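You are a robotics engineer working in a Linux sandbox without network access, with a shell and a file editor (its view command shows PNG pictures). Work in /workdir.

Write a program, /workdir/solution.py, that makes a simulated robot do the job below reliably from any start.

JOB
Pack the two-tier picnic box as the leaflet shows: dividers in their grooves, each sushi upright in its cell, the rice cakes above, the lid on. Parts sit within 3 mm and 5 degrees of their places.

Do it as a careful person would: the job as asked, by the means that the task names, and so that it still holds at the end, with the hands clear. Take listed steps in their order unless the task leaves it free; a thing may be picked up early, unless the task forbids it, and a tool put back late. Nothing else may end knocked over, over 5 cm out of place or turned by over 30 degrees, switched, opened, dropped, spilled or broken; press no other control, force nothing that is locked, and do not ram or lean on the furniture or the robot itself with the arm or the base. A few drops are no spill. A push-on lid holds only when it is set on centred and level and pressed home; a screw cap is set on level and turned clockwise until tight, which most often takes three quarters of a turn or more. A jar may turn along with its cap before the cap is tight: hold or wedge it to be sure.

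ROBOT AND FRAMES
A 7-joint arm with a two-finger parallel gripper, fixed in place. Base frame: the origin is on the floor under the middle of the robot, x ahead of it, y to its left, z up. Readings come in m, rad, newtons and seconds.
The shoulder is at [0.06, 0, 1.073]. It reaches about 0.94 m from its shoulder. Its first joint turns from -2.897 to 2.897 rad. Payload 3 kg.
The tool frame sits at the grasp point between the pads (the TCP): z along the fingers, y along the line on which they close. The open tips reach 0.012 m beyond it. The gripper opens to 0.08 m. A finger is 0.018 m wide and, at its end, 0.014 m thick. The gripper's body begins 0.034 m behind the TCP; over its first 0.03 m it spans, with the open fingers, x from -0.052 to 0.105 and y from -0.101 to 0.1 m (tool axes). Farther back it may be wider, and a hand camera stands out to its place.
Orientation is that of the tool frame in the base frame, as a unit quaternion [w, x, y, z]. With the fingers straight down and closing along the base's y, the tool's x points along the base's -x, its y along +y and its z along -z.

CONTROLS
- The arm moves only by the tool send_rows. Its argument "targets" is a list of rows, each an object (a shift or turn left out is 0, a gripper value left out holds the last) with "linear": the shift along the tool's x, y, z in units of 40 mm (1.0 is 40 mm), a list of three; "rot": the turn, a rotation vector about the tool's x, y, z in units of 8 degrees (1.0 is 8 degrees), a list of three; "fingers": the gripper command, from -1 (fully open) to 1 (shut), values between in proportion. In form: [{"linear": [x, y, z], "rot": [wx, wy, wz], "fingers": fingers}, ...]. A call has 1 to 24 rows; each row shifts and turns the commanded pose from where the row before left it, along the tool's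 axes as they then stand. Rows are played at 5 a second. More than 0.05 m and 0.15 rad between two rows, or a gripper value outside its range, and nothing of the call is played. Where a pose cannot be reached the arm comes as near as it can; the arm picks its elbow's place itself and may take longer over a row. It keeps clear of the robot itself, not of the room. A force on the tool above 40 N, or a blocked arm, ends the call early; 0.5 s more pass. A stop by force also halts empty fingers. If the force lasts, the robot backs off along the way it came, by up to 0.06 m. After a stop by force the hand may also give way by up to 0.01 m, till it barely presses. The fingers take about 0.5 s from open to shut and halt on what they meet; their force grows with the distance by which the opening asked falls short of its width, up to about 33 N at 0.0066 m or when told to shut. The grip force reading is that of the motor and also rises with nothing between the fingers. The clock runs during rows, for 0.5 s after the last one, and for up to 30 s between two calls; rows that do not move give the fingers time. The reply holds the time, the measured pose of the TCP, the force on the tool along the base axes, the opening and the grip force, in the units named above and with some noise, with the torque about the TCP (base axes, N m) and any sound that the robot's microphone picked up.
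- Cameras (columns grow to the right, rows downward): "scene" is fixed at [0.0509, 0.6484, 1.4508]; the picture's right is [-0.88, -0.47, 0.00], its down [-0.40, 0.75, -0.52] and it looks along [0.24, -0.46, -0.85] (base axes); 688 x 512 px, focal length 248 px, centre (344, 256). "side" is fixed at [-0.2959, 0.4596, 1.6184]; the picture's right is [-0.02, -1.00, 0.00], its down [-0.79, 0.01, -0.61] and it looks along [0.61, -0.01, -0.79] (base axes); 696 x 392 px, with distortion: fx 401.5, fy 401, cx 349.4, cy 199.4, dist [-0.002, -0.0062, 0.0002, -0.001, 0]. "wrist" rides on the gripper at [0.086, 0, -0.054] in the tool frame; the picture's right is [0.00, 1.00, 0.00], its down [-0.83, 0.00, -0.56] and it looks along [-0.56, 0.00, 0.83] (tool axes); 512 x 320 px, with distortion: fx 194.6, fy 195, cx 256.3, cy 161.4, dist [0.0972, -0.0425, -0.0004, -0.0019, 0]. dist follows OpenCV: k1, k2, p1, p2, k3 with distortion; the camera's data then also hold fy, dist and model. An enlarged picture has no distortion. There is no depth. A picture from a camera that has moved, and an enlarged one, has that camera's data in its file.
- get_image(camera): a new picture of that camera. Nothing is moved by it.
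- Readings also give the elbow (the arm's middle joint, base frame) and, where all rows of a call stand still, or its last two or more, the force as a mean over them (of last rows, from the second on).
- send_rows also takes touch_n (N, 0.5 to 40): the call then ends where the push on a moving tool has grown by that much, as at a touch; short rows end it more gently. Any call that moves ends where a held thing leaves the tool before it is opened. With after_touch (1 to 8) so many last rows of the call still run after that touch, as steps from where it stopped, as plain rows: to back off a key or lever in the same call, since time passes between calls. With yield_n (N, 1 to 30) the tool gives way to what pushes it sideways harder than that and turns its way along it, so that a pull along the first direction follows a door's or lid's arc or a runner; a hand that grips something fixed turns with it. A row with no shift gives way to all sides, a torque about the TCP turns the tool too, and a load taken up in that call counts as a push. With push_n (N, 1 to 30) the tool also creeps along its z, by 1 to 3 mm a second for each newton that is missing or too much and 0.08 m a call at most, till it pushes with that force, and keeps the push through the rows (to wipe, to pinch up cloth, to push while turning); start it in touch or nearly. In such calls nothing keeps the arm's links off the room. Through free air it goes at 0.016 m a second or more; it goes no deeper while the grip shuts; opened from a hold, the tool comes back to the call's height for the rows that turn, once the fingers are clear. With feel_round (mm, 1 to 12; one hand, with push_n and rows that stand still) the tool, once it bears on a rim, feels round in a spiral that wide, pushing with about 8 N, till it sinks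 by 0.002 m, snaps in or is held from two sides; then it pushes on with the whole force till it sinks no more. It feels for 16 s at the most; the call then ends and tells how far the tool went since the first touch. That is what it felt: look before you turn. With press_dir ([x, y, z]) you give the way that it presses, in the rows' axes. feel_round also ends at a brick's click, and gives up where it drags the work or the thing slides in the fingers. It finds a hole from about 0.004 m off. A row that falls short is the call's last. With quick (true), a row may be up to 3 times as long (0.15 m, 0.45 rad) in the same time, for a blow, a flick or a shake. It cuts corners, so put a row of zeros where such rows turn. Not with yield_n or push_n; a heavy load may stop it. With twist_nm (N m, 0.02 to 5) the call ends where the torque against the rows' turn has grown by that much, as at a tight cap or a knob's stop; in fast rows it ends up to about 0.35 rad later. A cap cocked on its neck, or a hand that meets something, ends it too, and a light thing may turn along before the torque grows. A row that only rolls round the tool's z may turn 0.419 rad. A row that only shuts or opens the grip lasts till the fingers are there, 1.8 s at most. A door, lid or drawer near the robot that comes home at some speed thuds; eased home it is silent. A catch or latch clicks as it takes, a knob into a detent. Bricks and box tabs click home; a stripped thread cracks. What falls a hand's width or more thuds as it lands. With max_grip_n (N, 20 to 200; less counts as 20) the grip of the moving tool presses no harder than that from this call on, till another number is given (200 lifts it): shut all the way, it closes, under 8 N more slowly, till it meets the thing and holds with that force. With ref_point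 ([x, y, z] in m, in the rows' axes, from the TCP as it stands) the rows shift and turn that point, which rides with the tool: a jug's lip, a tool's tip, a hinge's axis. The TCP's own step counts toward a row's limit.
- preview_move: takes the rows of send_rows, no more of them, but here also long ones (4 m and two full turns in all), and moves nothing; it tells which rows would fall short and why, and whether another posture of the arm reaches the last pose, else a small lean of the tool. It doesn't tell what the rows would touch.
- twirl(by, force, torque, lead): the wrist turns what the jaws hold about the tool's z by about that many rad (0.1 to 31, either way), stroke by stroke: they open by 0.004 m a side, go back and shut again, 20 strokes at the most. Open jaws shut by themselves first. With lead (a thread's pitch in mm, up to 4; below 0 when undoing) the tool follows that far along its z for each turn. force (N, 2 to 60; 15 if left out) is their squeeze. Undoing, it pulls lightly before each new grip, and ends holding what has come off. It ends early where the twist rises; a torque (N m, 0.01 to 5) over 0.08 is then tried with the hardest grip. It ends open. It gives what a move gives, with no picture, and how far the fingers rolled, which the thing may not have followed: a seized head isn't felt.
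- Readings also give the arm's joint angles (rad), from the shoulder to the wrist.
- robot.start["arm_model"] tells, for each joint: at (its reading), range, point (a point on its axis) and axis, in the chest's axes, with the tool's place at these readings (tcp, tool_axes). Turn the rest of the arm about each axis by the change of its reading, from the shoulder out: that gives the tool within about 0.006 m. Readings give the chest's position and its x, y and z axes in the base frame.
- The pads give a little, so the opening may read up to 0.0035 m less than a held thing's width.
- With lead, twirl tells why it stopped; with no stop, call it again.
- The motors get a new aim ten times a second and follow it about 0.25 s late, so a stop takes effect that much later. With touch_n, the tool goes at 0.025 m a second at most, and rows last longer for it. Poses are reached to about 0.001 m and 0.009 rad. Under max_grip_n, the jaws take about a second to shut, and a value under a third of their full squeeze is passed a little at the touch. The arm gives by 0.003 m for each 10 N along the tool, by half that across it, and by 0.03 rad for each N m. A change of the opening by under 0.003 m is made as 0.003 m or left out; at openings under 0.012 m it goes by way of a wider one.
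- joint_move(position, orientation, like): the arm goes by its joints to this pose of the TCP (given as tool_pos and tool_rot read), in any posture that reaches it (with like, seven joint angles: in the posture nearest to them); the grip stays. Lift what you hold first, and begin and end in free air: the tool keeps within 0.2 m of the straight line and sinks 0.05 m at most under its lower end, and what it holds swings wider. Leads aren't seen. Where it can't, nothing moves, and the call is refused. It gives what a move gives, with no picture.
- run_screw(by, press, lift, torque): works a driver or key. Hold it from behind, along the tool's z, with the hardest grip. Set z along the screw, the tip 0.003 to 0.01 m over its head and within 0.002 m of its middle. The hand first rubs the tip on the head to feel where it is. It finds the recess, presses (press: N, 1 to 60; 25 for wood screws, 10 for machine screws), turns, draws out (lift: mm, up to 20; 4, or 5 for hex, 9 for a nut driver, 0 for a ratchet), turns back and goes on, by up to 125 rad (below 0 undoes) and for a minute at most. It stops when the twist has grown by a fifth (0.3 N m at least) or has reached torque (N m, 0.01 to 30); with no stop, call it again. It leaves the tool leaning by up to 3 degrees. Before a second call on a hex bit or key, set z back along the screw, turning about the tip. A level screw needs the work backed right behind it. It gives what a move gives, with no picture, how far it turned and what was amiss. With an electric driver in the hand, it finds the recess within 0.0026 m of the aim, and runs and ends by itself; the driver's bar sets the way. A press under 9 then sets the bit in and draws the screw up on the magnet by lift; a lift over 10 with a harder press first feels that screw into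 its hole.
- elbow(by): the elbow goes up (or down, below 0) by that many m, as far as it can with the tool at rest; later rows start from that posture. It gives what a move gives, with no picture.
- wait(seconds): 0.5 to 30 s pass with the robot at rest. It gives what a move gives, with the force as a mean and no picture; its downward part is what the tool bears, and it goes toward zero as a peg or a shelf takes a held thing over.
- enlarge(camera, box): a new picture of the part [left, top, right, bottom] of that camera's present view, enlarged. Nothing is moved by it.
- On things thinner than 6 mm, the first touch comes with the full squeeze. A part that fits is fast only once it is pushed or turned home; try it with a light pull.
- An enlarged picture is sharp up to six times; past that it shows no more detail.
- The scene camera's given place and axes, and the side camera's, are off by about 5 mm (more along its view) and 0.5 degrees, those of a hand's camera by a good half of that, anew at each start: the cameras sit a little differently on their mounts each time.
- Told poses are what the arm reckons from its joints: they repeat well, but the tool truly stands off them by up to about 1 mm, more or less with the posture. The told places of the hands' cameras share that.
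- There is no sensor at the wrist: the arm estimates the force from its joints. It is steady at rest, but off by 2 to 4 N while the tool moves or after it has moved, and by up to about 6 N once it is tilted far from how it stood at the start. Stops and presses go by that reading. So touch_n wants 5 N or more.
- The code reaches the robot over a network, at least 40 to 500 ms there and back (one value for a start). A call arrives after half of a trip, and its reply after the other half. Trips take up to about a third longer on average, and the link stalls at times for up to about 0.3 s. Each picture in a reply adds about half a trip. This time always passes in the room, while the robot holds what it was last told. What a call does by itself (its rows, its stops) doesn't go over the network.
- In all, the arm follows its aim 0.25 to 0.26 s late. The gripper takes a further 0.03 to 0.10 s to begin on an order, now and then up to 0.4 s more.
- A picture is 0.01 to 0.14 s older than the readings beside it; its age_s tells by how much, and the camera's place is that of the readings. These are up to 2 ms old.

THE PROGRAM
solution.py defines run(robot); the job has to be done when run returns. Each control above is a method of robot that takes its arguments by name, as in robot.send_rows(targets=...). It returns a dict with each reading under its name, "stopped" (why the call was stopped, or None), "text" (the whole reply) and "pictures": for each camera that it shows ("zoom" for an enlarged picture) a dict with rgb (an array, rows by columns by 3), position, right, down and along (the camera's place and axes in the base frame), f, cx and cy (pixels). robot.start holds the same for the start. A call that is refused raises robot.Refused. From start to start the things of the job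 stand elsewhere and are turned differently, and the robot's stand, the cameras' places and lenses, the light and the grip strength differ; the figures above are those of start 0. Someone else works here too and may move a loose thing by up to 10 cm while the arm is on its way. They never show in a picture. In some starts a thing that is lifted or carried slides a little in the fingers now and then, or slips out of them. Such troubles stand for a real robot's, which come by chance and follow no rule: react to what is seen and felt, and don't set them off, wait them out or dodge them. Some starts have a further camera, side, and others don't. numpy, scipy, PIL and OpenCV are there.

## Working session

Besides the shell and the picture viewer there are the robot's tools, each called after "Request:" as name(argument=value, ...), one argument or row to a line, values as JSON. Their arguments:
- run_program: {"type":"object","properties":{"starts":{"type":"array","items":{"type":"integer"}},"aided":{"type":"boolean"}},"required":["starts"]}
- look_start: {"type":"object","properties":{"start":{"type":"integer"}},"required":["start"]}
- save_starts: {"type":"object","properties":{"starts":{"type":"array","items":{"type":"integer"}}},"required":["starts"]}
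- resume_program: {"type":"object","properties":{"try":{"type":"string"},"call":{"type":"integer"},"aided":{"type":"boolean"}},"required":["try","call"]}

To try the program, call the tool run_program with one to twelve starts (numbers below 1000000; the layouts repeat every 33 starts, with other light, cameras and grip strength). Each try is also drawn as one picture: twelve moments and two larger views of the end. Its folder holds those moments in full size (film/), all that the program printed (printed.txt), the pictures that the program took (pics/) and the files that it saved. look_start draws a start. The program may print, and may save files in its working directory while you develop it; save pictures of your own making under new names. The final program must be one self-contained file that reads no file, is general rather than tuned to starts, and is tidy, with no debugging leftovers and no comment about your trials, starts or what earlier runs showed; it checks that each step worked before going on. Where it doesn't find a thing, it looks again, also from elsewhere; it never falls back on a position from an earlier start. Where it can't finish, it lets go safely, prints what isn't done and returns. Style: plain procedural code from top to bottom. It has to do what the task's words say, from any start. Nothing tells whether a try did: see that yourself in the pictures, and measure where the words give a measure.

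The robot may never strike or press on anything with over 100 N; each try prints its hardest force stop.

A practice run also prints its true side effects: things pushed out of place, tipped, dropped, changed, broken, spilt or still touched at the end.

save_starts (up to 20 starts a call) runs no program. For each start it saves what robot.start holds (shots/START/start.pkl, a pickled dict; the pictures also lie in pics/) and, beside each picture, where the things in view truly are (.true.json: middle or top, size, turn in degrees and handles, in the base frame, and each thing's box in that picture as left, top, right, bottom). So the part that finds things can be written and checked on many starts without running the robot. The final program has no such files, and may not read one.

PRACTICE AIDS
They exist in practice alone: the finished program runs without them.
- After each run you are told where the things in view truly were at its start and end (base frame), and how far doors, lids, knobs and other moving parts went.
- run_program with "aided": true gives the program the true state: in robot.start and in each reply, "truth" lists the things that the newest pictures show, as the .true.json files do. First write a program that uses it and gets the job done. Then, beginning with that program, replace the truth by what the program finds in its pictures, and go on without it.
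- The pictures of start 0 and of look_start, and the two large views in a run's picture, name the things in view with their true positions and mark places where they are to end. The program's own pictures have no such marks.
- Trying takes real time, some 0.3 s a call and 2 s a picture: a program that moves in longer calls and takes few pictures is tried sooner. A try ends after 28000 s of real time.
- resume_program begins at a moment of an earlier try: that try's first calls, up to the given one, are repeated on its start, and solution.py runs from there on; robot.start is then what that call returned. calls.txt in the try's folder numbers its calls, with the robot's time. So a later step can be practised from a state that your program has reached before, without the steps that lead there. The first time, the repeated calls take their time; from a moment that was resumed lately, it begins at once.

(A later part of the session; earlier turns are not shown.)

```bash
cd /workdir && ls -la . dev && cat dev/p1.py dev/p2.py
```

```text
.:
total 64
drwxr-xr-x  8 agent agent  4096 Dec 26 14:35 .
drwxr-xr-x 22 root  root   4096 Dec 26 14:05 ..
drwxr-xr-x  2 agent agent  4096 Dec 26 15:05 dev
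drwxr-xr-x  2 agent agent  4096 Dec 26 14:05 pics
drwxr-xr-x 22 agent agent  4096 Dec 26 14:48 runs
drwxr-xr-x 22 agent agent  4096 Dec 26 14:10 shots
-rw-r--r--  1 agent agent 26143 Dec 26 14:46 solution.py
drwxr-xr-x  3 agent agent  4096 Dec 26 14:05 start0
drwxr-xr-x  2 agent agent  4096 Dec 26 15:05 tmp

dev:
total 108
drwxr-xr-x 2 agent agent  4096 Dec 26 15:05 .
drwxr-xr-x 8 agent agent  4096 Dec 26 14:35 ..
-rw-r--r-- 1 agent agent  3732 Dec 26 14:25 ba.py
-rw-r--r-- 1 agent agent  2491 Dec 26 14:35 cap.py
-rw-r--r-- 1 agent agent  3214 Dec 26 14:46 cap2.py
-rw-r--r-- 1 agent agent  1196 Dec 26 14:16 common.py
-rw-r--r-- 1 agent agent  1507 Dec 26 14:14 e1.py
-rw-r--r-- 1 agent agent  2998 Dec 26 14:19 e2.py
-rw-r--r-- 1 agent agent  3514 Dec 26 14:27 e3.py
-rw-r--r-- 1 agent agent  2448 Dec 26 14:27 lib0.py
-rw-r--r-- 1 agent agent  1222 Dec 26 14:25 meas.py
-rw-r--r-- 1 agent agent   841 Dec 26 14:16 mont.py
-rw-r--r-- 1 agent agent  1943 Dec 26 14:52 off.py
-rw-r--r-- 1 agent agent  7087 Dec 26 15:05 p1.py
-rw-r--r-- 1 agent agent 12825 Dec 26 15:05 p2.py
-rw-r--r-- 1 agent agent  9318 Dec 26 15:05 p3.py
-rw-r--r-- 1 agent agent  6247 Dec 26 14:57 p4.py
-rw-r--r-- 1 agent agent  9975 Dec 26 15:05 p5.py
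"""Packs the two-tier picnic box in the order of its leaflet, guided by the wrist camera."""
from dataclasses import dataclass
from itertools import combinations, product
from types import SimpleNamespace

import cv2
import numpy as np
from scipy.ndimage import gaussian_filter1d, map_coordinates, minimum_filter1d
from scipy.spatial.transform import Rotation

MM = 0.001
DEG = np.pi / 180
UP = np.array([0.0, 0.0, 1.0])

# The arm and the hand.
DOWN = np.diag([-1.0, 1.0, -1.0])
WRIST_BACK, WRIST_ASIDE, WRIST_RADIUS = 0.207, 0.088, 0.068
WRIST_NEAR, WRIST_FAR = 0.225, 0.711
TWIST_MIN, TWIST_MAX = -102 * DEG, 192 * DEG
FULL_OPENING = 0.08

# What is known of the robot and the table at present.
now = SimpleNamespace()


class Trouble(Exception):
    """A step has not worked."""


# ---------------------------------------------------------------- geometry

def turn(vector):
    return Rotation.from_rotvec(vector).as_matrix()


def turn_vector(matrix):
    return Rotation.from_matrix(matrix).as_rotvec()


def spin(angle):
    c, s = np.cos(angle), np.sin(angle)
    return np.array([[c, -s, 0.0], [s, c, 0.0], [0.0, 0.0, 1.0]])


def unit(vector):
    return vector / np.maximum(np.linalg.norm(vector, axis=-1, keepdims=True), 1e-12)


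def length(vector):
    return float(np.linalg.norm(vector))


def bearing(vector):
    return float(np.arctan2(vector[1], vector[0]))


def wrap(angle, period=2 * np.pi):
    return (angle + period / 2) % period - period / 2


def angle_between(a, b):
    return float(np.arctan2(length(np.cross(a, b)), np.dot(a, b)))


def shortest_turn(a, b):
    """The turn vector that takes the direction a to the direction b."""
    return unit(np.cross(a, b) + [1e-12, 0, 0]) * angle_between(a, b)


def pose(position, rotation):
    matrix = np.eye(4)
    matrix[:3, :3], matrix[:3, 3] = rotation, position
    return matrix


def apply(matrix, points):
    return np.asarray(points, float) @ matrix[:3, :3].T + matrix[:3, 3]


def inverse(matrix):
    return pose(-matrix[:3, :3].T @ matrix[:3, 3], matrix[:3, :3].T)


def raised(matrix, height):
    return pose(matrix[:3, 3] + height * UP, matrix[:3, :3])


def nudged(matrix, change):
    """A pose shifted and turned along its own axes by six numbers."""
    return matrix @ pose(change[:3], turn(change[3:6]))


def hand(heading, lean=0.0):
    """Fingers down, the camera looking toward heading; a lean points the fingers that way too."""
    return spin(heading) @ DOWN @ turn([0.0, -lean, 0.0])


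# ---------------------------------------------------------------- moving the arm

def keep(reply):
    """Note the readings of a reply and return why its call was stopped, if it was."""
    w, x, y, z = reply['tool_rot']
    now.tool = pose(reply['tool_pos'], Rotation.from_quat([x, y, z, w]).as_matrix())
    now.opening, now.squeeze = reply['opening'], reply['gripper_force']
    now.force, now.joints = np.array(reply['ft_force']), np.array(reply['joint angles'])
    return reply['stopped']


def hand_boxes(opening):
    """The hand as boxes (low and high corner), mirrored in the tool's y; the first four are a finger."""
    gap = opening / 2 / MM
    return np.array([
        [[-9, gap, -6], [9, gap + 14, 12]],
        [[-10.5, gap, -13], [10.5, gap + 17.5, -6]],
        [[-10.5, gap, -18], [10.5, gap + 21, -13]],
        [[-10.5, gap, -34], [10.5, gap + 24.5, -18]],
        [[-32, -102, -105], [32, 102, -34]],
        [[-53, -18, -100], [0, 18, -48]],
        [[0, -17, -80], [106, 17, -35]],
        [[-50, -50, -270], [50, 50, -100]]]) * MM


def wrist_state(tools):
    """For tool poses: the wrist's distance from the shoulder, the hand's twist, and the wrist's place."""
    x, z = tools[..., :3, 0], tools[..., :3, 2]
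    out = tools[..., :3, 3] - WRIST_BACK * z - now.shoulder
    aside = unit(out - z * np.sum(out * z, -1, keepdims=True))
    twist = np.arctan2(np.sum(np.cross(aside, x) * z, -1), -np.sum(aside * x, -1))
    middle = (TWIST_MIN + TWIST_MAX) / 2
    wrist = out - WRIST_ASIDE * aside
    return np.linalg.norm(wrist, axis=-1), middle + wrap(twist - middle), now.shoulder + wrist


def within_reach(tool):
    """The pose, moved toward or away from the robot as far as the arm needs."""
    tool = tool.copy()
    for _ in range(4):
        distance = wrist_state(tool)[0]
        excess = distance - np.clip(distance, WRIST_NEAR, WRIST_FAR)
        tool[:2, 3] -= 1.05 * excess * unit((tool[:3, 3] - now.shoulder)[:2])
    return tool


def line(start, end, step=0.045):
    """Poses from start to end, a row apart; the hand turns the way that its last joint allows."""
    tilts, headings = [], []
    for tool in (start, end):
        tilts.append(shortest_turn(-UP, tool[:3, 2]))
        heading = bearing(-turn(-tilts[-1]) @ tool[:3, 0])
        nearly = bearing(tool[:3, 3] - now.shoulder) + wrist_state(tool)[1]
        headings.append(nearly + wrap(heading - nearly))
    swing = abs(headings[1] - headings[0]) + length(tilts[1] - tilts[0])
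    count = max(1, int(np.ceil(max(length(end[:3, 3] - start[:3, 3]) / step, swing / 0.14))))
    shares = np.arange(1, count + 1) / count
    if count > 1:
        shares = np.r_[0.4 / count, 0.4 / count + shares * (1 - 0.8 / count), 1.0]
    return [pose(start[:3, 3] + s * (end[:3, 3] - start[:3, 3]),
                 turn(tilts[0] + s * (tilts[1] - tilts[0]))
                 @ hand(headings[0] + s * (headings[1] - headings[0]))) for s in shares]


def finger_command(opening):
    return float(np.clip(1 - 2 * opening / FULL_OPENING, -1, 1))


def follow(tools, opening=None, **options):
    """Send the tool through these poses. Returns why it stopped early, or None."""
    rows, last = [], now.tool
    for tool in tools:
        change = inverse(last) @ tool
        shift, swing = change[:3, 3], turn_vector(change[:3, :3])
        parts = max(1, int(np.ceil(max(length(shift) / 0.049, length(swing) / 0.148))))
        for done in range(parts):
            along = turn(-swing * done / parts) @ shift / parts
            rows.append({'linear': (along / 0.04).tolist(), 'rot': (swing / parts / (8 * DEG)).tolist()})
        last = tool
    if opening is not None:
        rows[0]['fingers'] = finger_command(opening)
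    for first in range(0, len(rows), 24):
        stopped = keep(now.robot.send_rows(targets=rows[first:first + 24], **options))
        if stopped:
            return stopped
    return None


def miss(tool):
    """How far the tool is from a pose, in m and in rad."""
    change = inverse(now.tool) @ tool
    return length(change[:3, 3]), length(turn_vector(change[:3, :3]))


def settle(tool, near=0.5 * MM, square=0.5 * DEG, tries=3):
    """Correct what the joints' friction leaves of a move."""
    for _ in range(tries):
        distance, angle = miss(tool)
        if distance < near and angle < square:
            break
        stopped = follow(line(now.tool, tool, 0.02))
        if stopped:
            return stopped
    return None


def set_opening(opening, rows=1):
    return keep(now.robot.send_rows(targets=[{'fingers': finger_command(opening)}] * rows))


# ---------------------------------------------------------------- pictures

# Ranges of hue (degrees, with the width of their soft ends), saturation and brightness; the table is
# a neutral grey of brightness 1.
COLOURS = {
    'red': ((-4, 13, 5), (0.5, 2), (0.1, 9)),
    'tuna': ((-28, 13, 6), (0.42, 2), (0.1, 9)),
    'salmon': ((12, 28, 6), (0.48, 2), (0.25, 9)),
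    'egg': ((38.5, 62, 7), (0.57, 2), (0.25, 9)),
    'gold': ((39, 62, 6), (0.34, 2), (0.12, 9)),
    'wood': ((22, 62, 5), (0.22, 2), (0.15, 9)),
    'pink': ((-66, -7, 8), (0.15, 0.5), (0.55, 9)),
    'green': ((66, 140, 12), (0.2, 2), (0.2, 9)),
    'plum': ((-80, -20, 10), (0.24, 2), (0.15, 1.2)),
    'white': ((-200, 400, 1), (-1, 0.22), (0.5, 9)),
    'black': ((-200, 400, 1), (-1, 0.6), (-1, 0.33)),
}


def balance(raws):
    """Gains that turn the pale table in these pictures into a grey of brightness 1."""
    colours = np.vstack([raw['rgb'][::3, ::3].reshape(-1, 3) for raw in raws]).astype(float)
    most, least = colours.max(1), colours.min(1)
    pale = colours[(most > 60) & (most < 245) & (most - least < 0.36 * most)]
    if len(pale) < 100:
        return np.full(3, 1 / 130)
    return 1 / (np.median(pale / pale.mean(1, keepdims=True), 0) * np.median(pale.mean(1)))


def develop(raw, gains, on_hand):
    axes = Rotation.from_matrix(np.column_stack([raw['right'], raw['down'], raw['along']])).as_matrix()
    rgb = cv2.GaussianBlur((raw['rgb'] * gains).astype(np.float32), (0, 0), 0.7)
    picture = SimpleNamespace(
        rgb=rgb, hsv=cv2.cvtColor(rgb, cv2.COLOR_RGB2HSV), told=pose(raw['position'], axes), on_hand=on_hand,
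        focal=np.array([raw['f'], raw.get('fy', raw['f'])]), centre=np.array([raw['cx'], raw['cy']]) - 0.5,
        dist=np.array(raw.get('dist', np.zeros(5)), float), size=np.array(rgb.shape[1::-1]),
        tool=now.tool, opening=now.opening, open_view=np.ones(rgb.shape[:2], np.uint8), maps={})
    if on_hand:
        for side in (1, -1):
            for low, high in hand_boxes(now.opening)[:4]:
                cover(picture, apply(now.tool, corners(low, high) * [1, side, 1]), picture.open_view, 0)
    return picture


def corners(low, high):
    return np.array([[x, y, z] for x in (low[0], high[0]) for y in (low[1], high[1]) for z in (low[2], high[2])])


def camera(picture):
    return picture.told @ now.correction if picture.on_hand else picture.told


def project(picture, points, eye=None):
    """Pixel places and depths of points."""
    local = apply(inverse(camera(picture) if eye is None else eye), points)
    depth = np.maximum(local[..., 2], 1e-3)
    x, y = local[..., 0] / depth, local[..., 1] / depth
    k1, k2, p1, p2, k3 = picture.dist
    r2 = np.minimum(x * x + y * y, 2.6)
    gain = 1 + r2 * (k1 + r2 * (k2 + r2 * k3))
    if p1 or p2:
        x, y = np.clip(x, -3, 3), np.clip(y, -3, 3)
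    flat = np.stack([x * gain + 2 * p1 * x * y + p2 * (r2 + 2 * x * x),
                     y * gain + 2 * p2 * x * y + p1 * (r2 + 2 * y * y)], -1)
    return flat * picture.focal + picture.centre, depth


def rays(picture, spots):
    flat = (np.asarray(spots, float).reshape(-1, 1, 2) - picture.centre) / picture.focal
    flat = cv2.undistortPoints(flat, np.eye(3), picture.dist).reshape(-1, 2)
    return unit(np.c_[flat, np.ones(len(flat))] @ camera(picture)[:3, :3].T)


def onto_level(picture, spots, height):
    """Where the rays through these pixels meet a level plane."""
    origin, ways = camera(picture)[:3, 3], rays(picture, spots)
    return origin + ways * (height - origin[2]) / np.minimum(ways[:, 2:], -0.05)


def cover(picture, points, mask, value):
    """Paint the convex outline of some points into a mask."""
    spots = np.clip(project(picture, points)[0], -4000, 4000)
    cv2.fillConvexPoly(mask, cv2.convexHull(np.round(spots).astype(np.int32)), value)


def sample(image, spots):
    return map_coordinates(image, [spots[..., 1], spots[..., 0]], order=1)


def in_view(picture, points):
    return sample(picture.open_view, project(picture, points)[0]) > 0


def likeness(picture, colour):
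    """A map, from 0 to 1, of how well each pixel matches a colour."""
    if colour not in picture.maps:
        if colour == 'redness':
            value = 1.5 * (picture.rgb[..., 0] - picture.rgb[..., 1])
        elif colour == 'darkness':
            value = -0.8 * np.log(picture.hsv[..., 2] + 0.2)
        else:
            hue, saturation, brightness = COLOURS[colour]
            value = 1.0
            for channel, (low, high, soft) in (((picture.hsv[..., 0] + 120) % 360 - 120, hue),
                                               (picture.hsv[..., 1], (*saturation, 0.14)),
                                               (picture.hsv[..., 2], (*brightness, 0.12))):
                value = value * np.clip(np.minimum(channel - low, high - channel) / soft + 0.5, 0, 1)
        picture.maps[colour] = value.astype(np.float32)
    return picture.maps[colour]


def blobs(picture, mask, least=12):
    """Outlines of the patches of a mask, each with whether it is wholly in view."""
    clear = cv2.erode(picture.open_view, np.ones((3, 3), np.uint8), borderValue=0)
    found = cv2.findContours(mask.astype(np.uint8) & picture.open_view, cv2.RETR_EXTERNAL, cv2.CHAIN_APPROX_NONE)[0]
    return [(c[:, 0], clear[c[:, 0, 1], c[:, 0, 0]].all()) for c in found if cv2.contourArea(c) >= least]


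def take(points=None):
    """A wrist picture; with points, enlarged to show just them."""
    if points is not None:
        spots = project(now.lens, points, now.tool @ now.mount @ now.correction)[0]
        low, high = np.maximum(spots.min(0), 0), np.minimum(spots.max(0), now.lens.size)
        half = now.lens.size * max(np.max((high - low) / now.lens.size), 1 / 6) / 2
        if np.all(high > low) and half[0] < 0.43 * now.lens.size[0]:
            middle = np.clip((low + high) / 2, half, now.lens.size - half)
            reply = now.robot.enlarge(camera='wrist', box=np.r_[middle - half, middle + half].astype(int).tolist())
            return develop(reply['pictures']['zoom'], now.gains, True)
    return develop(now.robot.get_image(camera='wrist')['pictures']['wrist'], now.gains, True)


# ---------------------------------------------------------------- fitting models to edges

def edge(start, end, colour, spacing=4 * MM):
    """A straight model edge; seen from the camera, the colour lies to its left."""
    start, end = np.asarray(start, float), np.asarray(end, float)
    count = max(2, round(length(end - start) / spacing))
    shares = (np.arange(count)[:, None] + 0.5) / count
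    return start + shares * (end - start), np.tile(unit(end - start), (count, 1)), colour


def circle(radius, height, colour=None, count=40):
    angles = np.arange(count) * 2 * np.pi / count
    c, s = np.cos(angles), np.sin(angles)
    return np.c_[radius * c, radius * s, np.full(count, height)], np.c_[-s, c, 0 * c], colour


def rectangle(half, height, colour, spacing=4 * MM):
    ring = [[half[0] * x, half[1] * y, height] for x, y in ((1, -1), (1, 1), (-1, 1), (-1, -1))]
    return [edge(ring[i - 1], ring[i], colour, spacing) for i in range(4)]


def silhouette(body, eye, colour, spacing=2 * MM):
    """The outline of a convex body, given by points, as seen from the eye."""
    view = turn(shortest_turn(body.mean(0) - eye, UP))
    local = (body - eye) @ view.T
    flat = (local[:, :2] / np.maximum(local[:, 2:], 1e-3)).astype(np.float32)
    ring = body[cv2.convexHull(flat, clockwise=True, returnPoints=False)[:, 0]]
    ring = np.vstack([ring, ring[:1]])
    walked = np.r_[0, np.cumsum(np.linalg.norm(np.diff(ring, axis=0), axis=1))]
    stops = np.arange(spacing / 2, walked[-1], spacing)
    behind, points, ahead = (np.column_stack([np.interp(stops + step, walked, axis) for axis in ring.T])
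                             for step in (-0.2 * MM, 0, 0.2 * MM))
    return points, unit(ahead - behind), colour


def part(edges, chosen):
    return edges[0][chosen], edges[1][chosen], edges[2]


def trace(picture, points, tangents, colour, reach):
    """Search across model edges for where a colour begins.

    Returns the places found, the unit normals, which of them count, and which could be seen at all."""
    spots, depth = project(picture, points)
    along = unit(project(picture, points + 0.2 * MM * tangents)[0] - spots)
    inward = along[:, ::-1] * [1, -1]
    width = np.clip(reach * picture.focal[0] / np.median(depth), 2, 70)
    steps = np.arange(-np.ceil(width) - 3, np.ceil(width) + 3.1, 0.5)
    grid = (spots[:, None, None] + steps[None, :, None, None] * inward[:, None, None]
            + np.array([-1.5, 0, 1.5])[None, None, :, None] * along[:, None, None])
    profile = sample(likeness(picture, colour), grid).mean(2)
    shown = minimum_filter1d(sample(picture.open_view, grid[:, :, 1]), 11, axis=1) > 0
    rise = (gaussian_filter1d(profile, 2.0, axis=1, order=1) * shown)[:, 4:-4]
    before, peak, after, steps = rise[:, :-2], rise[:, 1:-1], rise[:, 2:], steps[5:-5]
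    merit = peak * (peak >= np.maximum(before, after)) * (1 - 0.4 * (steps / width) ** 2)
    best = np.arange(len(points)), merit.argmax(1)
    offset = steps + 0.25 * (before - after) / np.minimum(before - 2 * peak + after, -1e-9)
    good, visible = merit[best] > 0.016, shown[:, len(shown[0]) // 2]
    return spots + np.where(good, offset[best], 0)[:, None] * inward, inward, good & visible, visible


def pad_edges(picture):
    """The outline of the dark finger pads, in the base frame."""
    gap, edges = picture.opening / 2 / MM, []
    for side in (1, -1):
        left, right = sorted([side * (gap + 2), side * (gap + 8)])
        flank = [[8.45, side * (gap + 9.55), -4], [8.45, side * (gap + 9.55), 7]][::side]
        for ends in ([[8.45, right, 9.65], [8.45, left, 9.65]], [[-8.45, left, -5.6], [-8.45, right, -5.6]], flank):
            edges.append(edge(*apply(picture.tool, np.array(ends) * MM), 'darkness', 0.25 * MM))
    return edges


def match_edges(picture, edges, place, reach):
    """Trace a model's edges. Returns the matches, and how many points could be seen at all."""
    matches, possible = [], 0
    for colour in {colour for points, _, colour in edges if len(points)}:
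        points, tangents = (np.vstack([e[i] for e in edges if e[2] == colour]) for i in (0, 1))
        found, inward, good, visible = trace(picture, apply(place, points), tangents @ place[:3, :3].T, colour, reach)
        matches.append((picture, points[good], found[good], inward[good]))
        possible += visible.sum()
    return matches, possible


def fit(pictures, model, start, spread, reaches, pads=()):
    """Move a model from a starting pose till its edges lie on those in the pictures.

    model(eye) lists the edges as seen from a place in the model's own frame; spread says how far each
    of the pose's six numbers may stray. With pictures of the finger pads, the camera's seat on the hand
    is fitted too. Returns the pose and the share of the edges that match."""
    spread = np.maximum(np.r_[spread, [4 * MM] * 3 + [0.6 * DEG] * 3 if pads else []], 1e-7)
    change, correction, share = np.zeros(len(spread)), now.correction, 0.0

    def errors(change):
        place, parts = nudged(start, change), []
        for picture, points, found, inward in matches:
            eye = picture.told @ nudged(correction, change[6:]) if pads else None
            fixed = any(picture is other for other in pads)
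            spots, depth = project(picture, points if fixed else apply(place, points), eye)
            parts.append(np.sum((spots - found) * inward, 1) * depth / picture.focal[0])
        return np.concatenate(parts)

    for reach in reaches:
        place = nudged(start, change)
        traced = [match_edges(picture, model(apply(inverse(place), camera(picture)[:3, 3])), place, reach)
                  for picture in pictures]
        traced += [match_edges(picture, pad_edges(picture), np.eye(4), min(reach, 5 * MM)) for picture in pads]
        matches = [match for found, _ in traced for match in found]
        if sum(len(match[1]) for match in matches) < 8:
            return place, 0.0
        for _ in range(3):
            error = errors(change)
            slopes = np.column_stack([(errors(change + 1e-5 * step) - error) / 1e-5 for step in np.eye(len(change))])
            weights = 1 / (1 + (error / max(reach / 4, 0.3 * MM)) ** 2) / MM ** 2
            change = change - np.linalg.solve(slopes.T @ (weights[:, None] * slopes) + np.diag(spread ** -2),
                                              slopes.T @ (weights * error) + change / spread ** 2)
        if pads:
            now.correction = nudged(correction, change[6:])
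        share = np.sum(np.abs(errors(change)) < max(reaches[-1] / 2, 0.7 * MM)) / sum(count for _, count in traced)
    return nudged(start, change), share
```

```bash
cd /workdir && cat dev/p3.py dev/p4.py
```

```text
# ---------------------------------------------------------------- the tiers

TIER_HALF, TIER_INNER_HALF = np.array([95, 83]) * MM, np.array([90, 78]) * MM
TIER_RED_HALF = np.array([90.7, 78.95]) * MM
TIER_HEIGHT, TIER_RED_TOP, TIER_FLOOR, TIER_PITCH = 50 * MM, 49.5 * MM, 7 * MM, 47 * MM
RIB_TOP, LONG_GROOVE, SHORT_GROOVE = 32 * MM, 26 * MM, 30 * MM
LEVEL = np.array([30 * MM, 30 * MM, 30 * MM, 0, 0, 20 * DEG])


def tier_edges(eye):
    return rectangle(TIER_RED_HALF, TIER_RED_TOP, 'redness')


def spot_tiers(picture):
    """Rough poses of open tiers: red level rectangles, their distance told by their size."""
    origin, places = camera(picture)[:3, 3], []
    mask = cv2.morphologyEx((likeness(picture, 'red') > 0.5).astype(np.uint8), cv2.MORPH_OPEN, np.ones((3, 3)))
    for outline, whole in blobs(picture, mask, 300):
        flat = (onto_level(picture, outline, origin[2] - 1) - origin)[:, :2].astype(np.float32)
        middle, sides, angle = cv2.minAreaRect(flat)
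        scale = np.sqrt(4 * TIER_RED_HALF.prod() / (sides[0] * sides[1]))
        filled = cv2.contourArea(flat) / (sides[0] * sides[1])
        if filled > 0.85 and 1.04 < max(sides) / min(sides) < 1.28 and scale < 1.1:
            foot = origin + scale * np.r_[middle, -1] - TIER_RED_TOP * UP
            place = pose(foot, spin(angle * DEG + (sides[1] > sides[0]) * np.pi / 2))
            place, share = fit([picture], tier_edges, place, LEVEL, np.array([8, 4, 2]) * MM * max(1, scale / 0.3))
            if share > 0.7:
                places.append(place)
    return places


def grooves(picture, place):
    """Above zero where the walls of a tier show the lower tier's grooves rather than the upper's."""
    eye, contrasts = apply(inverse(place), camera(picture)[:3, 3]), {True: [], False: []}
    for axis, side in ((0, 1), (0, -1), (1, 1), (1, -1)):
        if side * eye[axis] < TIER_INNER_HALF[axis] - 0.04:
            for along in np.array([-1, 0, 1]) * (LONG_GROOVE, SHORT_GROOVE)[axis]:
                points = np.full((25, 3), 24 * MM)
                points[:, axis] = side * (TIER_INNER_HALF[axis] - MM)
                points[:, 1 - axis] = along + np.linspace(-9, 9, 25) * MM
                points = apply(place, points)
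                if in_view(picture, points).all():
                    shade = np.log(sample(picture.rgb[..., 0], project(picture, points)[0]) + 0.05)
                    contrasts[bool(along)].append(np.ptp(shade - gaussian_filter1d(shade, 6)))
    return np.mean(contrasts[True] or [0]) - np.mean(contrasts[False] or [0])


# ---------------------------------------------------------------- the lid, the dividers and the leaflet

LID_TOP, HANDLE_TOP = 10 * MM, 28 * MM
HANDLE_HALF = np.array([30, 7]) * MM
DIVIDER_LENGTH = {'long': 179 * MM, 'short': 155 * MM, 'plain': 155 * MM}
DIVIDER_HEIGHT, DIVIDER_THICKNESS, RACK_FLOOR = 24 * MM, 4 * MM, 4 * MM
LEAFLET_SIZE = np.array([420, 297]) * MM


def slab(half, low, high):
    return corners([*-np.asarray(half), low], [*half, high])


def bevelled(half, low, high, cut):
    return np.vstack([slab(half, low, high - cut), slab(half - cut, low, high)])


def lid_edges(eye):
    return [silhouette(bevelled(TIER_HALF - 0.5 * MM, 4.7 * MM, LID_TOP, 2.2 * MM), eye, 'darkness', 4 * MM),
            silhouette(bevelled(HANDLE_HALF, 10.7 * MM, HANDLE_TOP, 1.5 * MM), eye, 'redness', 1.5 * MM)]


def spot_lids(picture, foot):
    """Poses of lids that stand at this height: a red handle on a dark plate."""
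    places = []
    for outline, whole in blobs(picture, likeness(picture, 'red') > 0.5, 25):
        flat = onto_level(picture, outline, foot + 21 * MM)[:, :2].astype(np.float32)
        middle, sides, angle = cv2.minAreaRect(flat)
        if whole and 45 * MM < max(sides) < 90 * MM and 8 * MM < min(sides) < 45 * MM:
            start = pose([*middle, foot], spin(angle * DEG + (sides[1] > sides[0]) * np.pi / 2))
            if sample(likeness(picture, 'black'), project(picture, apply(start, circle(0.05, LID_TOP)[0]))[0]).mean() > 0.4:
                tries = [fit([picture], lid_edges, nudged(start, [0, 0, 0, 0, 0, twist * DEG]), LEVEL * [1, 1, 0, 1, 1, 1],
                             np.array([14, 8, 4, 2]) * MM) for twist in (0, -12, 12)]
                place, share = max(tries, key=lambda result: result[1])
                if share > 0.6:
                    places.append(place)
    return places


def divider_body(kind):
    half, cut = DIVIDER_LENGTH[kind] / 2, 2 * MM
    return np.vstack([slab([half, DIVIDER_THICKNESS / 2], cut, DIVIDER_HEIGHT - cut),
                      slab([half - cut, DIVIDER_THICKNESS / 2], 0, DIVIDER_HEIGHT)])


def divider_model(kind):
    return lambda eye: [silhouette(divider_body(kind), eye, 'gold', 1.2 * MM)]


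def spot_rack(picture):
    """The middle and direction of the largest group of golden strips, with its area; or None."""
    step, height = 2 * MM, now.table + 22 * MM
    grid = np.mgrid[-0.45:0.45:step, -0.45:0.45:step].transpose(1, 2, 0) + picture.tool[:2, 3]
    spots = project(picture, np.dstack([grid, np.full(grid.shape[:2], height)]))[0]
    gold = sample(likeness(picture, 'gold') * (picture.hsv[..., 1] > 0.48) * picture.open_view, spots)
    groups = cv2.morphologyEx((gold > 0.5).astype(np.uint8), cv2.MORPH_CLOSE, np.ones((11, 11)))
    best = None
    for outline in cv2.findContours(groups, cv2.RETR_EXTERNAL, cv2.CHAIN_APPROX_NONE)[0]:
        inside = cv2.drawContours(np.zeros_like(groups), [outline], 0, 1, -1) > 0
        area, sides = inside.sum() * step ** 2, np.array(cv2.minAreaRect(outline)[1]) * step
        if area > 0.002 and 0.13 < sides.max() < 0.28:
            across = np.gradient(cv2.GaussianBlur(gold, (0, 0), 1))
            stripes = (across[0] + 1j * across[1])[inside] ** 2
            merit = abs(stripes.sum())
            if merit > 0.4 * np.abs(stripes).sum() and (best is None or merit > best[0]):
                best = merit, pose([*grid[inside].mean(0), now.table + RACK_FLOOR], spin(np.angle(stripes.sum()) / 2 + np.pi / 2))
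    return best


def goldness(picture, place, x, z):
    """How golden a picture is at two mirrored places on a divider."""
    points = apply(place, [[x, 0, z], [-x, 0, z]])
    return sample(likeness(picture, 'gold'), project(picture, points)[0]).mean()


def spot_dividers(picture, rack):
    """The dividers that stand side by side around this pose, as (long or short, pose)."""
    tries = []
    for offset in np.arange(-90, 91, 6) * MM:
        for kind in ('long', 'short'):
            place, share = fit([picture], divider_model(kind), nudged(rack, [0, offset, 0, 0, 0, 0]),
                               [20 * MM, 10 * MM, 0, 0, 0, 5 * DEG], np.array([12, 6, 3, 1.5]) * MM)
            inside, outside = (goldness(picture, place, DIVIDER_LENGTH[kind] / 2 + step, 21 * MM)
                               for step in (-5 * MM, 5 * MM))
            if share > 0.5 and inside - outside > 0.3:
                tries.append((share + 0.3 * (inside - outside), kind, place))
    tries.sort(key=lambda item: -item[0])
    return [item[1:] for i, item in enumerate(tries)
            if all(abs(apply(inverse(other[2]), item[2][:3, 3])[1]) > 18 * MM for other in tries[:i])]


def spot_leaflet(pictures):
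    """Points all over the leaflet, from the print that several pictures share; or None."""
    finder, marks, points = cv2.SIFT_create(contrastThreshold=0.02), [], []
    for picture in pictures:
        grey = np.clip(picture.rgb.mean(2) * 150, 0, 255).astype(np.uint8)
        keys, looks = finder.detectAndCompute(grey, picture.open_view)
        if len(keys) > 2:
            marks.append((camera(picture)[:3, 3], rays(picture, [key.pt for key in keys]), looks))
    for (a, ways_a, looks_a), (b, ways_b, looks_b) in combinations(marks, 2):
        for first, second in cv2.BFMatcher().knnMatch(looks_a, looks_b, k=2):
            way_a, way_b = ways_a[first.queryIdx], ways_b[first.trainIdx]
            if first.distance < 0.85 * second.distance and way_a @ way_b < 0.99:
                s, t = np.linalg.lstsq(np.column_stack([way_a, -way_b]), b - a, rcond=None)[0]
                point = a + s * way_a
                if length(point - b - t * way_b) < 3 * MM and 0.1 < s < 0.7 and 0.02 < point[2] - now.table < 0.3:
                    points.append(point)
    points, best, chance = np.array(points), [], np.random.default_rng(0)
    for _ in range(600 if len(points) > 10 else 0):
        a, b, c = points[chance.choice(len(points), 3, replace=False)]
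        normal = unit(np.cross(b - a, c - a))
        near = points[np.abs((points - a) @ normal) < 3 * MM]
        if 0.2 < abs(normal[2]) < 0.75 and len(near) > len(best):
            best = near
    if len(best) < 12:
        return None
    middle = best.mean(0)
    normal = np.linalg.svd(best - middle)[2][2]
    across = unit(np.cross(UP, normal))
    upward = unit(UP - normal * normal[2])
    foot = middle - upward * (middle[2] - now.table) / upward[2]
    seen = np.clip((best - foot) @ across, -LEAFLET_SIZE[0], LEAFLET_SIZE[0])
    sides = min(seen.max() - LEAFLET_SIZE[0], seen.min()), max(seen.min() + LEAFLET_SIZE[0], seen.max())
    u, v = np.meshgrid(np.arange(*sides, 8 * MM), np.arange(0, LEAFLET_SIZE[1] + 12 * MM, 8 * MM))
    return foot + u.reshape(-1, 1) * across + v.reshape(-1, 1) * upward


# ---------------------------------------------------------------- the food

# Each kind: the colour that shows from above, the radius of that patch, and the shape.
FOOD = {
    'tuna': ('tuna', 15.5 * MM, 'dome'), 'salmon': ('salmon', 15.5 * MM, 'dome'), 'egg': ('egg', 15.5 * MM, 'dome'),
    'cucumber': ('green', 8.5 * MM, 'roll'), 'plum': ('plum', 9.2 * MM, 'roll'),
    'pink': ('pink', 20 * MM, 'cake'), 'green': ('green', 20 * MM, 'cake'),
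}

# Each shape: its profile as (height, radius) in mm, and the height at which its colour begins.
SHAPES = {
    'dome': ([(0, 10), (4.2, 15.4), (11, 16.3), (13.6, 16.7), (16, 17), (19.5, 16), (22.5, 14.1), (25.3, 10.9),
              (27.2, 7.2), (28.2, 3)], 13.6),
    'roll': ([(0, 16), (1, 17), (26.6, 17), (27.6, 16)], 27.6),
    'cake': ([(0, 16), (6, 20), (13, 22.3), (16.7, 21.2), (26.8, 14.5), (29.2, 9.3), (30, 1)], 13),
}
ROLL_RICE = 15.4 * MM
FOOD_MIDDLE = 14 * MM * UP
BODIES = {shape: np.vstack([circle(r * MM, z * MM)[0] for z, r in profile]) for shape, (profile, _) in SHAPES.items()}


def food_model(kind):
    colour, radius, shape = FOOD[kind]
    profile, waist = np.array(SHAPES[shape][0]) * MM, SHAPES[shape][1] * MM

    def edges(eye):
        outline = silhouette(BODIES[shape], eye, 'darkness' if shape == 'roll' else colour)
        if shape == 'roll':
            face = [circle(radius, waist, colour), circle(ROLL_RICE, waist, 'white')]
            flanks = (outline[0][:, 2] > 3 * MM) & (outline[0][:, 2] < waist - 3 * MM)
            return [part(outline, flanks)] + (face if unit(eye - waist * UP)[2] > 0.2 else [])
        belt = circle(np.interp(waist, *profile.T), waist, colour, 50)
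        facing = np.sum(unit(belt[0] * [1, 1, 0]) * unit(eye - belt[0]), 1) > 0.08
        found = [part(outline, outline[0][:, 2] > waist + 0.3 * MM), part(belt, facing)]
        if shape == 'dome' and unit(eye - profile[-1, 0] * UP)[2] > 0.3:
            points, tangents, _ = circle(*profile[-1, ::-1], count=20)
            found.append((points, -tangents, colour))
        return found

    return edges


def spot_food(picture):
    """Round patches of the foods' colours and sizes, as (kind, rough middle, merit)."""
    origin, found = camera(picture)[:3, 3], []
    ring = circle(1.0, 0.0, count=20)[0]
    for kind, (colour, radius, shape) in FOOD.items():
        match = likeness(picture, colour)
        mask = np.zeros_like(picture.open_view)
        cv2.drawContours(mask, [outline for outline, _ in blobs(picture, match > 0.5, 8)], -1, 1, -1)
        depth = cv2.distanceTransform(mask, cv2.DIST_L2, 5)
        rows, columns = np.nonzero((depth >= cv2.dilate(depth, np.ones((7, 7)))) & (depth > 1.5))
        if not len(rows):
            continue
        height = now.table + (31 if shape == 'roll' else 23) * MM
        for middle, room in zip(onto_level(picture, np.c_[columns, rows], height), depth[rows, columns]):
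            way = middle - origin
            if not 0.4 < room * project(picture, middle)[1] / picture.focal[0] / radius < 1.6 or length(way) > 0.55:
                continue
            around = ring if shape == 'roll' else ring @ turn(shortest_turn(UP, -way)).T

            def share(image, *sizes):
                spots = project(picture, middle + radius * np.vstack([around * size for size in sizes]))[0]
                shown = sample(picture.open_view, spots) > 0
                return sample(image, spots)[shown].mean() if shown.mean() > 0.6 else np.nan

            for _ in range(3):
                points = middle + radius * np.vstack([around * size for size in (0.7, 1.0, 1.2)])
                weights = sample(match, project(picture, points)[0]) + 1e-3
                middle = onto_level(picture, project(picture, weights @ points / weights.sum())[0], height)[0]
            merit = share(match, 0.45, 0.7) - share(match, 1.4, 1.6)
            if shape == 'roll':
                merit *= min(1, 2 * share(likeness(picture, 'white'), 1.4))
            elif kind in ('egg', 'tuna'):
                merit -= max(0, share(likeness(picture, 'black'), 1.2, 1.4) - 0.5)
            if merit > 0.5:
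                found.append((kind, middle, merit))
    found.sort(key=lambda item: -item[2])
    return [item for i, item in enumerate(found)
            if all(length((item[1] - other[1])[:2]) > 22 * MM for other in found[:i])]


def overlap(picture, kind, place):
    """How well the coloured patch that a piece of food would show covers the one in the picture."""
    colour, radius, shape = FOOD[kind]
    body, waist = BODIES[shape], SHAPES[shape][1] * MM
    expected, near = np.zeros_like(picture.open_view), np.zeros_like(picture.open_view)
    cover(picture, apply(place, circle(radius, waist)[0] if shape == 'roll' else body[body[:, 2] >= waist]), expected, 1)
    if apply(inverse(place), camera(picture)[:3, 3])[2] < waist:
        cover(picture, apply(place, body[body[:, 2] <= waist]), expected, 0)
    cover(picture, apply(place, 1.25 * (body - FOOD_MIDDLE) + FOOD_MIDDLE), near, 1)
    seen = (likeness(picture, colour) > 0.5) & (near & picture.open_view > 0)
    expected = expected & picture.open_view > 0
    return np.sum(seen & expected), np.sum(seen | expected)


def fit_food(kind, pictures, middle):
    """The pose of a piece of food near this point, however it lies, and how well it matches."""
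    model, results = food_model(kind), []

    def attempt(middle, tilt, spread, bonus):
        start = pose(middle - turn(tilt) @ FOOD_MIDDLE, turn(tilt))
        place, share = fit(pictures, model, start, [20 * MM] * 3 + [spread] * 2 + [0], np.array([9, 6, 3, 2, 1]) * MM)
        both, either = np.sum([overlap(picture, kind, place) for picture in pictures], 0)
        results.append((0.3 * share + 0.7 * both / max(either, 1) + bonus, place))

    attempt(middle, np.zeros(3), 0, 0.035)
    middle = apply(results[0][1], FOOD_MIDDLE) if results[0][0] > 0.5 else middle
    for tilt, count in ((0, 1), (35, 5), (80, 6), (125, 6)):
        for heading in np.arange(count) * 2 * np.pi / count:
            attempt(middle, spin(heading)[:, 0] * tilt * DEG, 40 * DEG, 0.0)
        merit, place = max(results, key=lambda result: result[0])
        if merit > 0.9:
            break
    return place, merit
```

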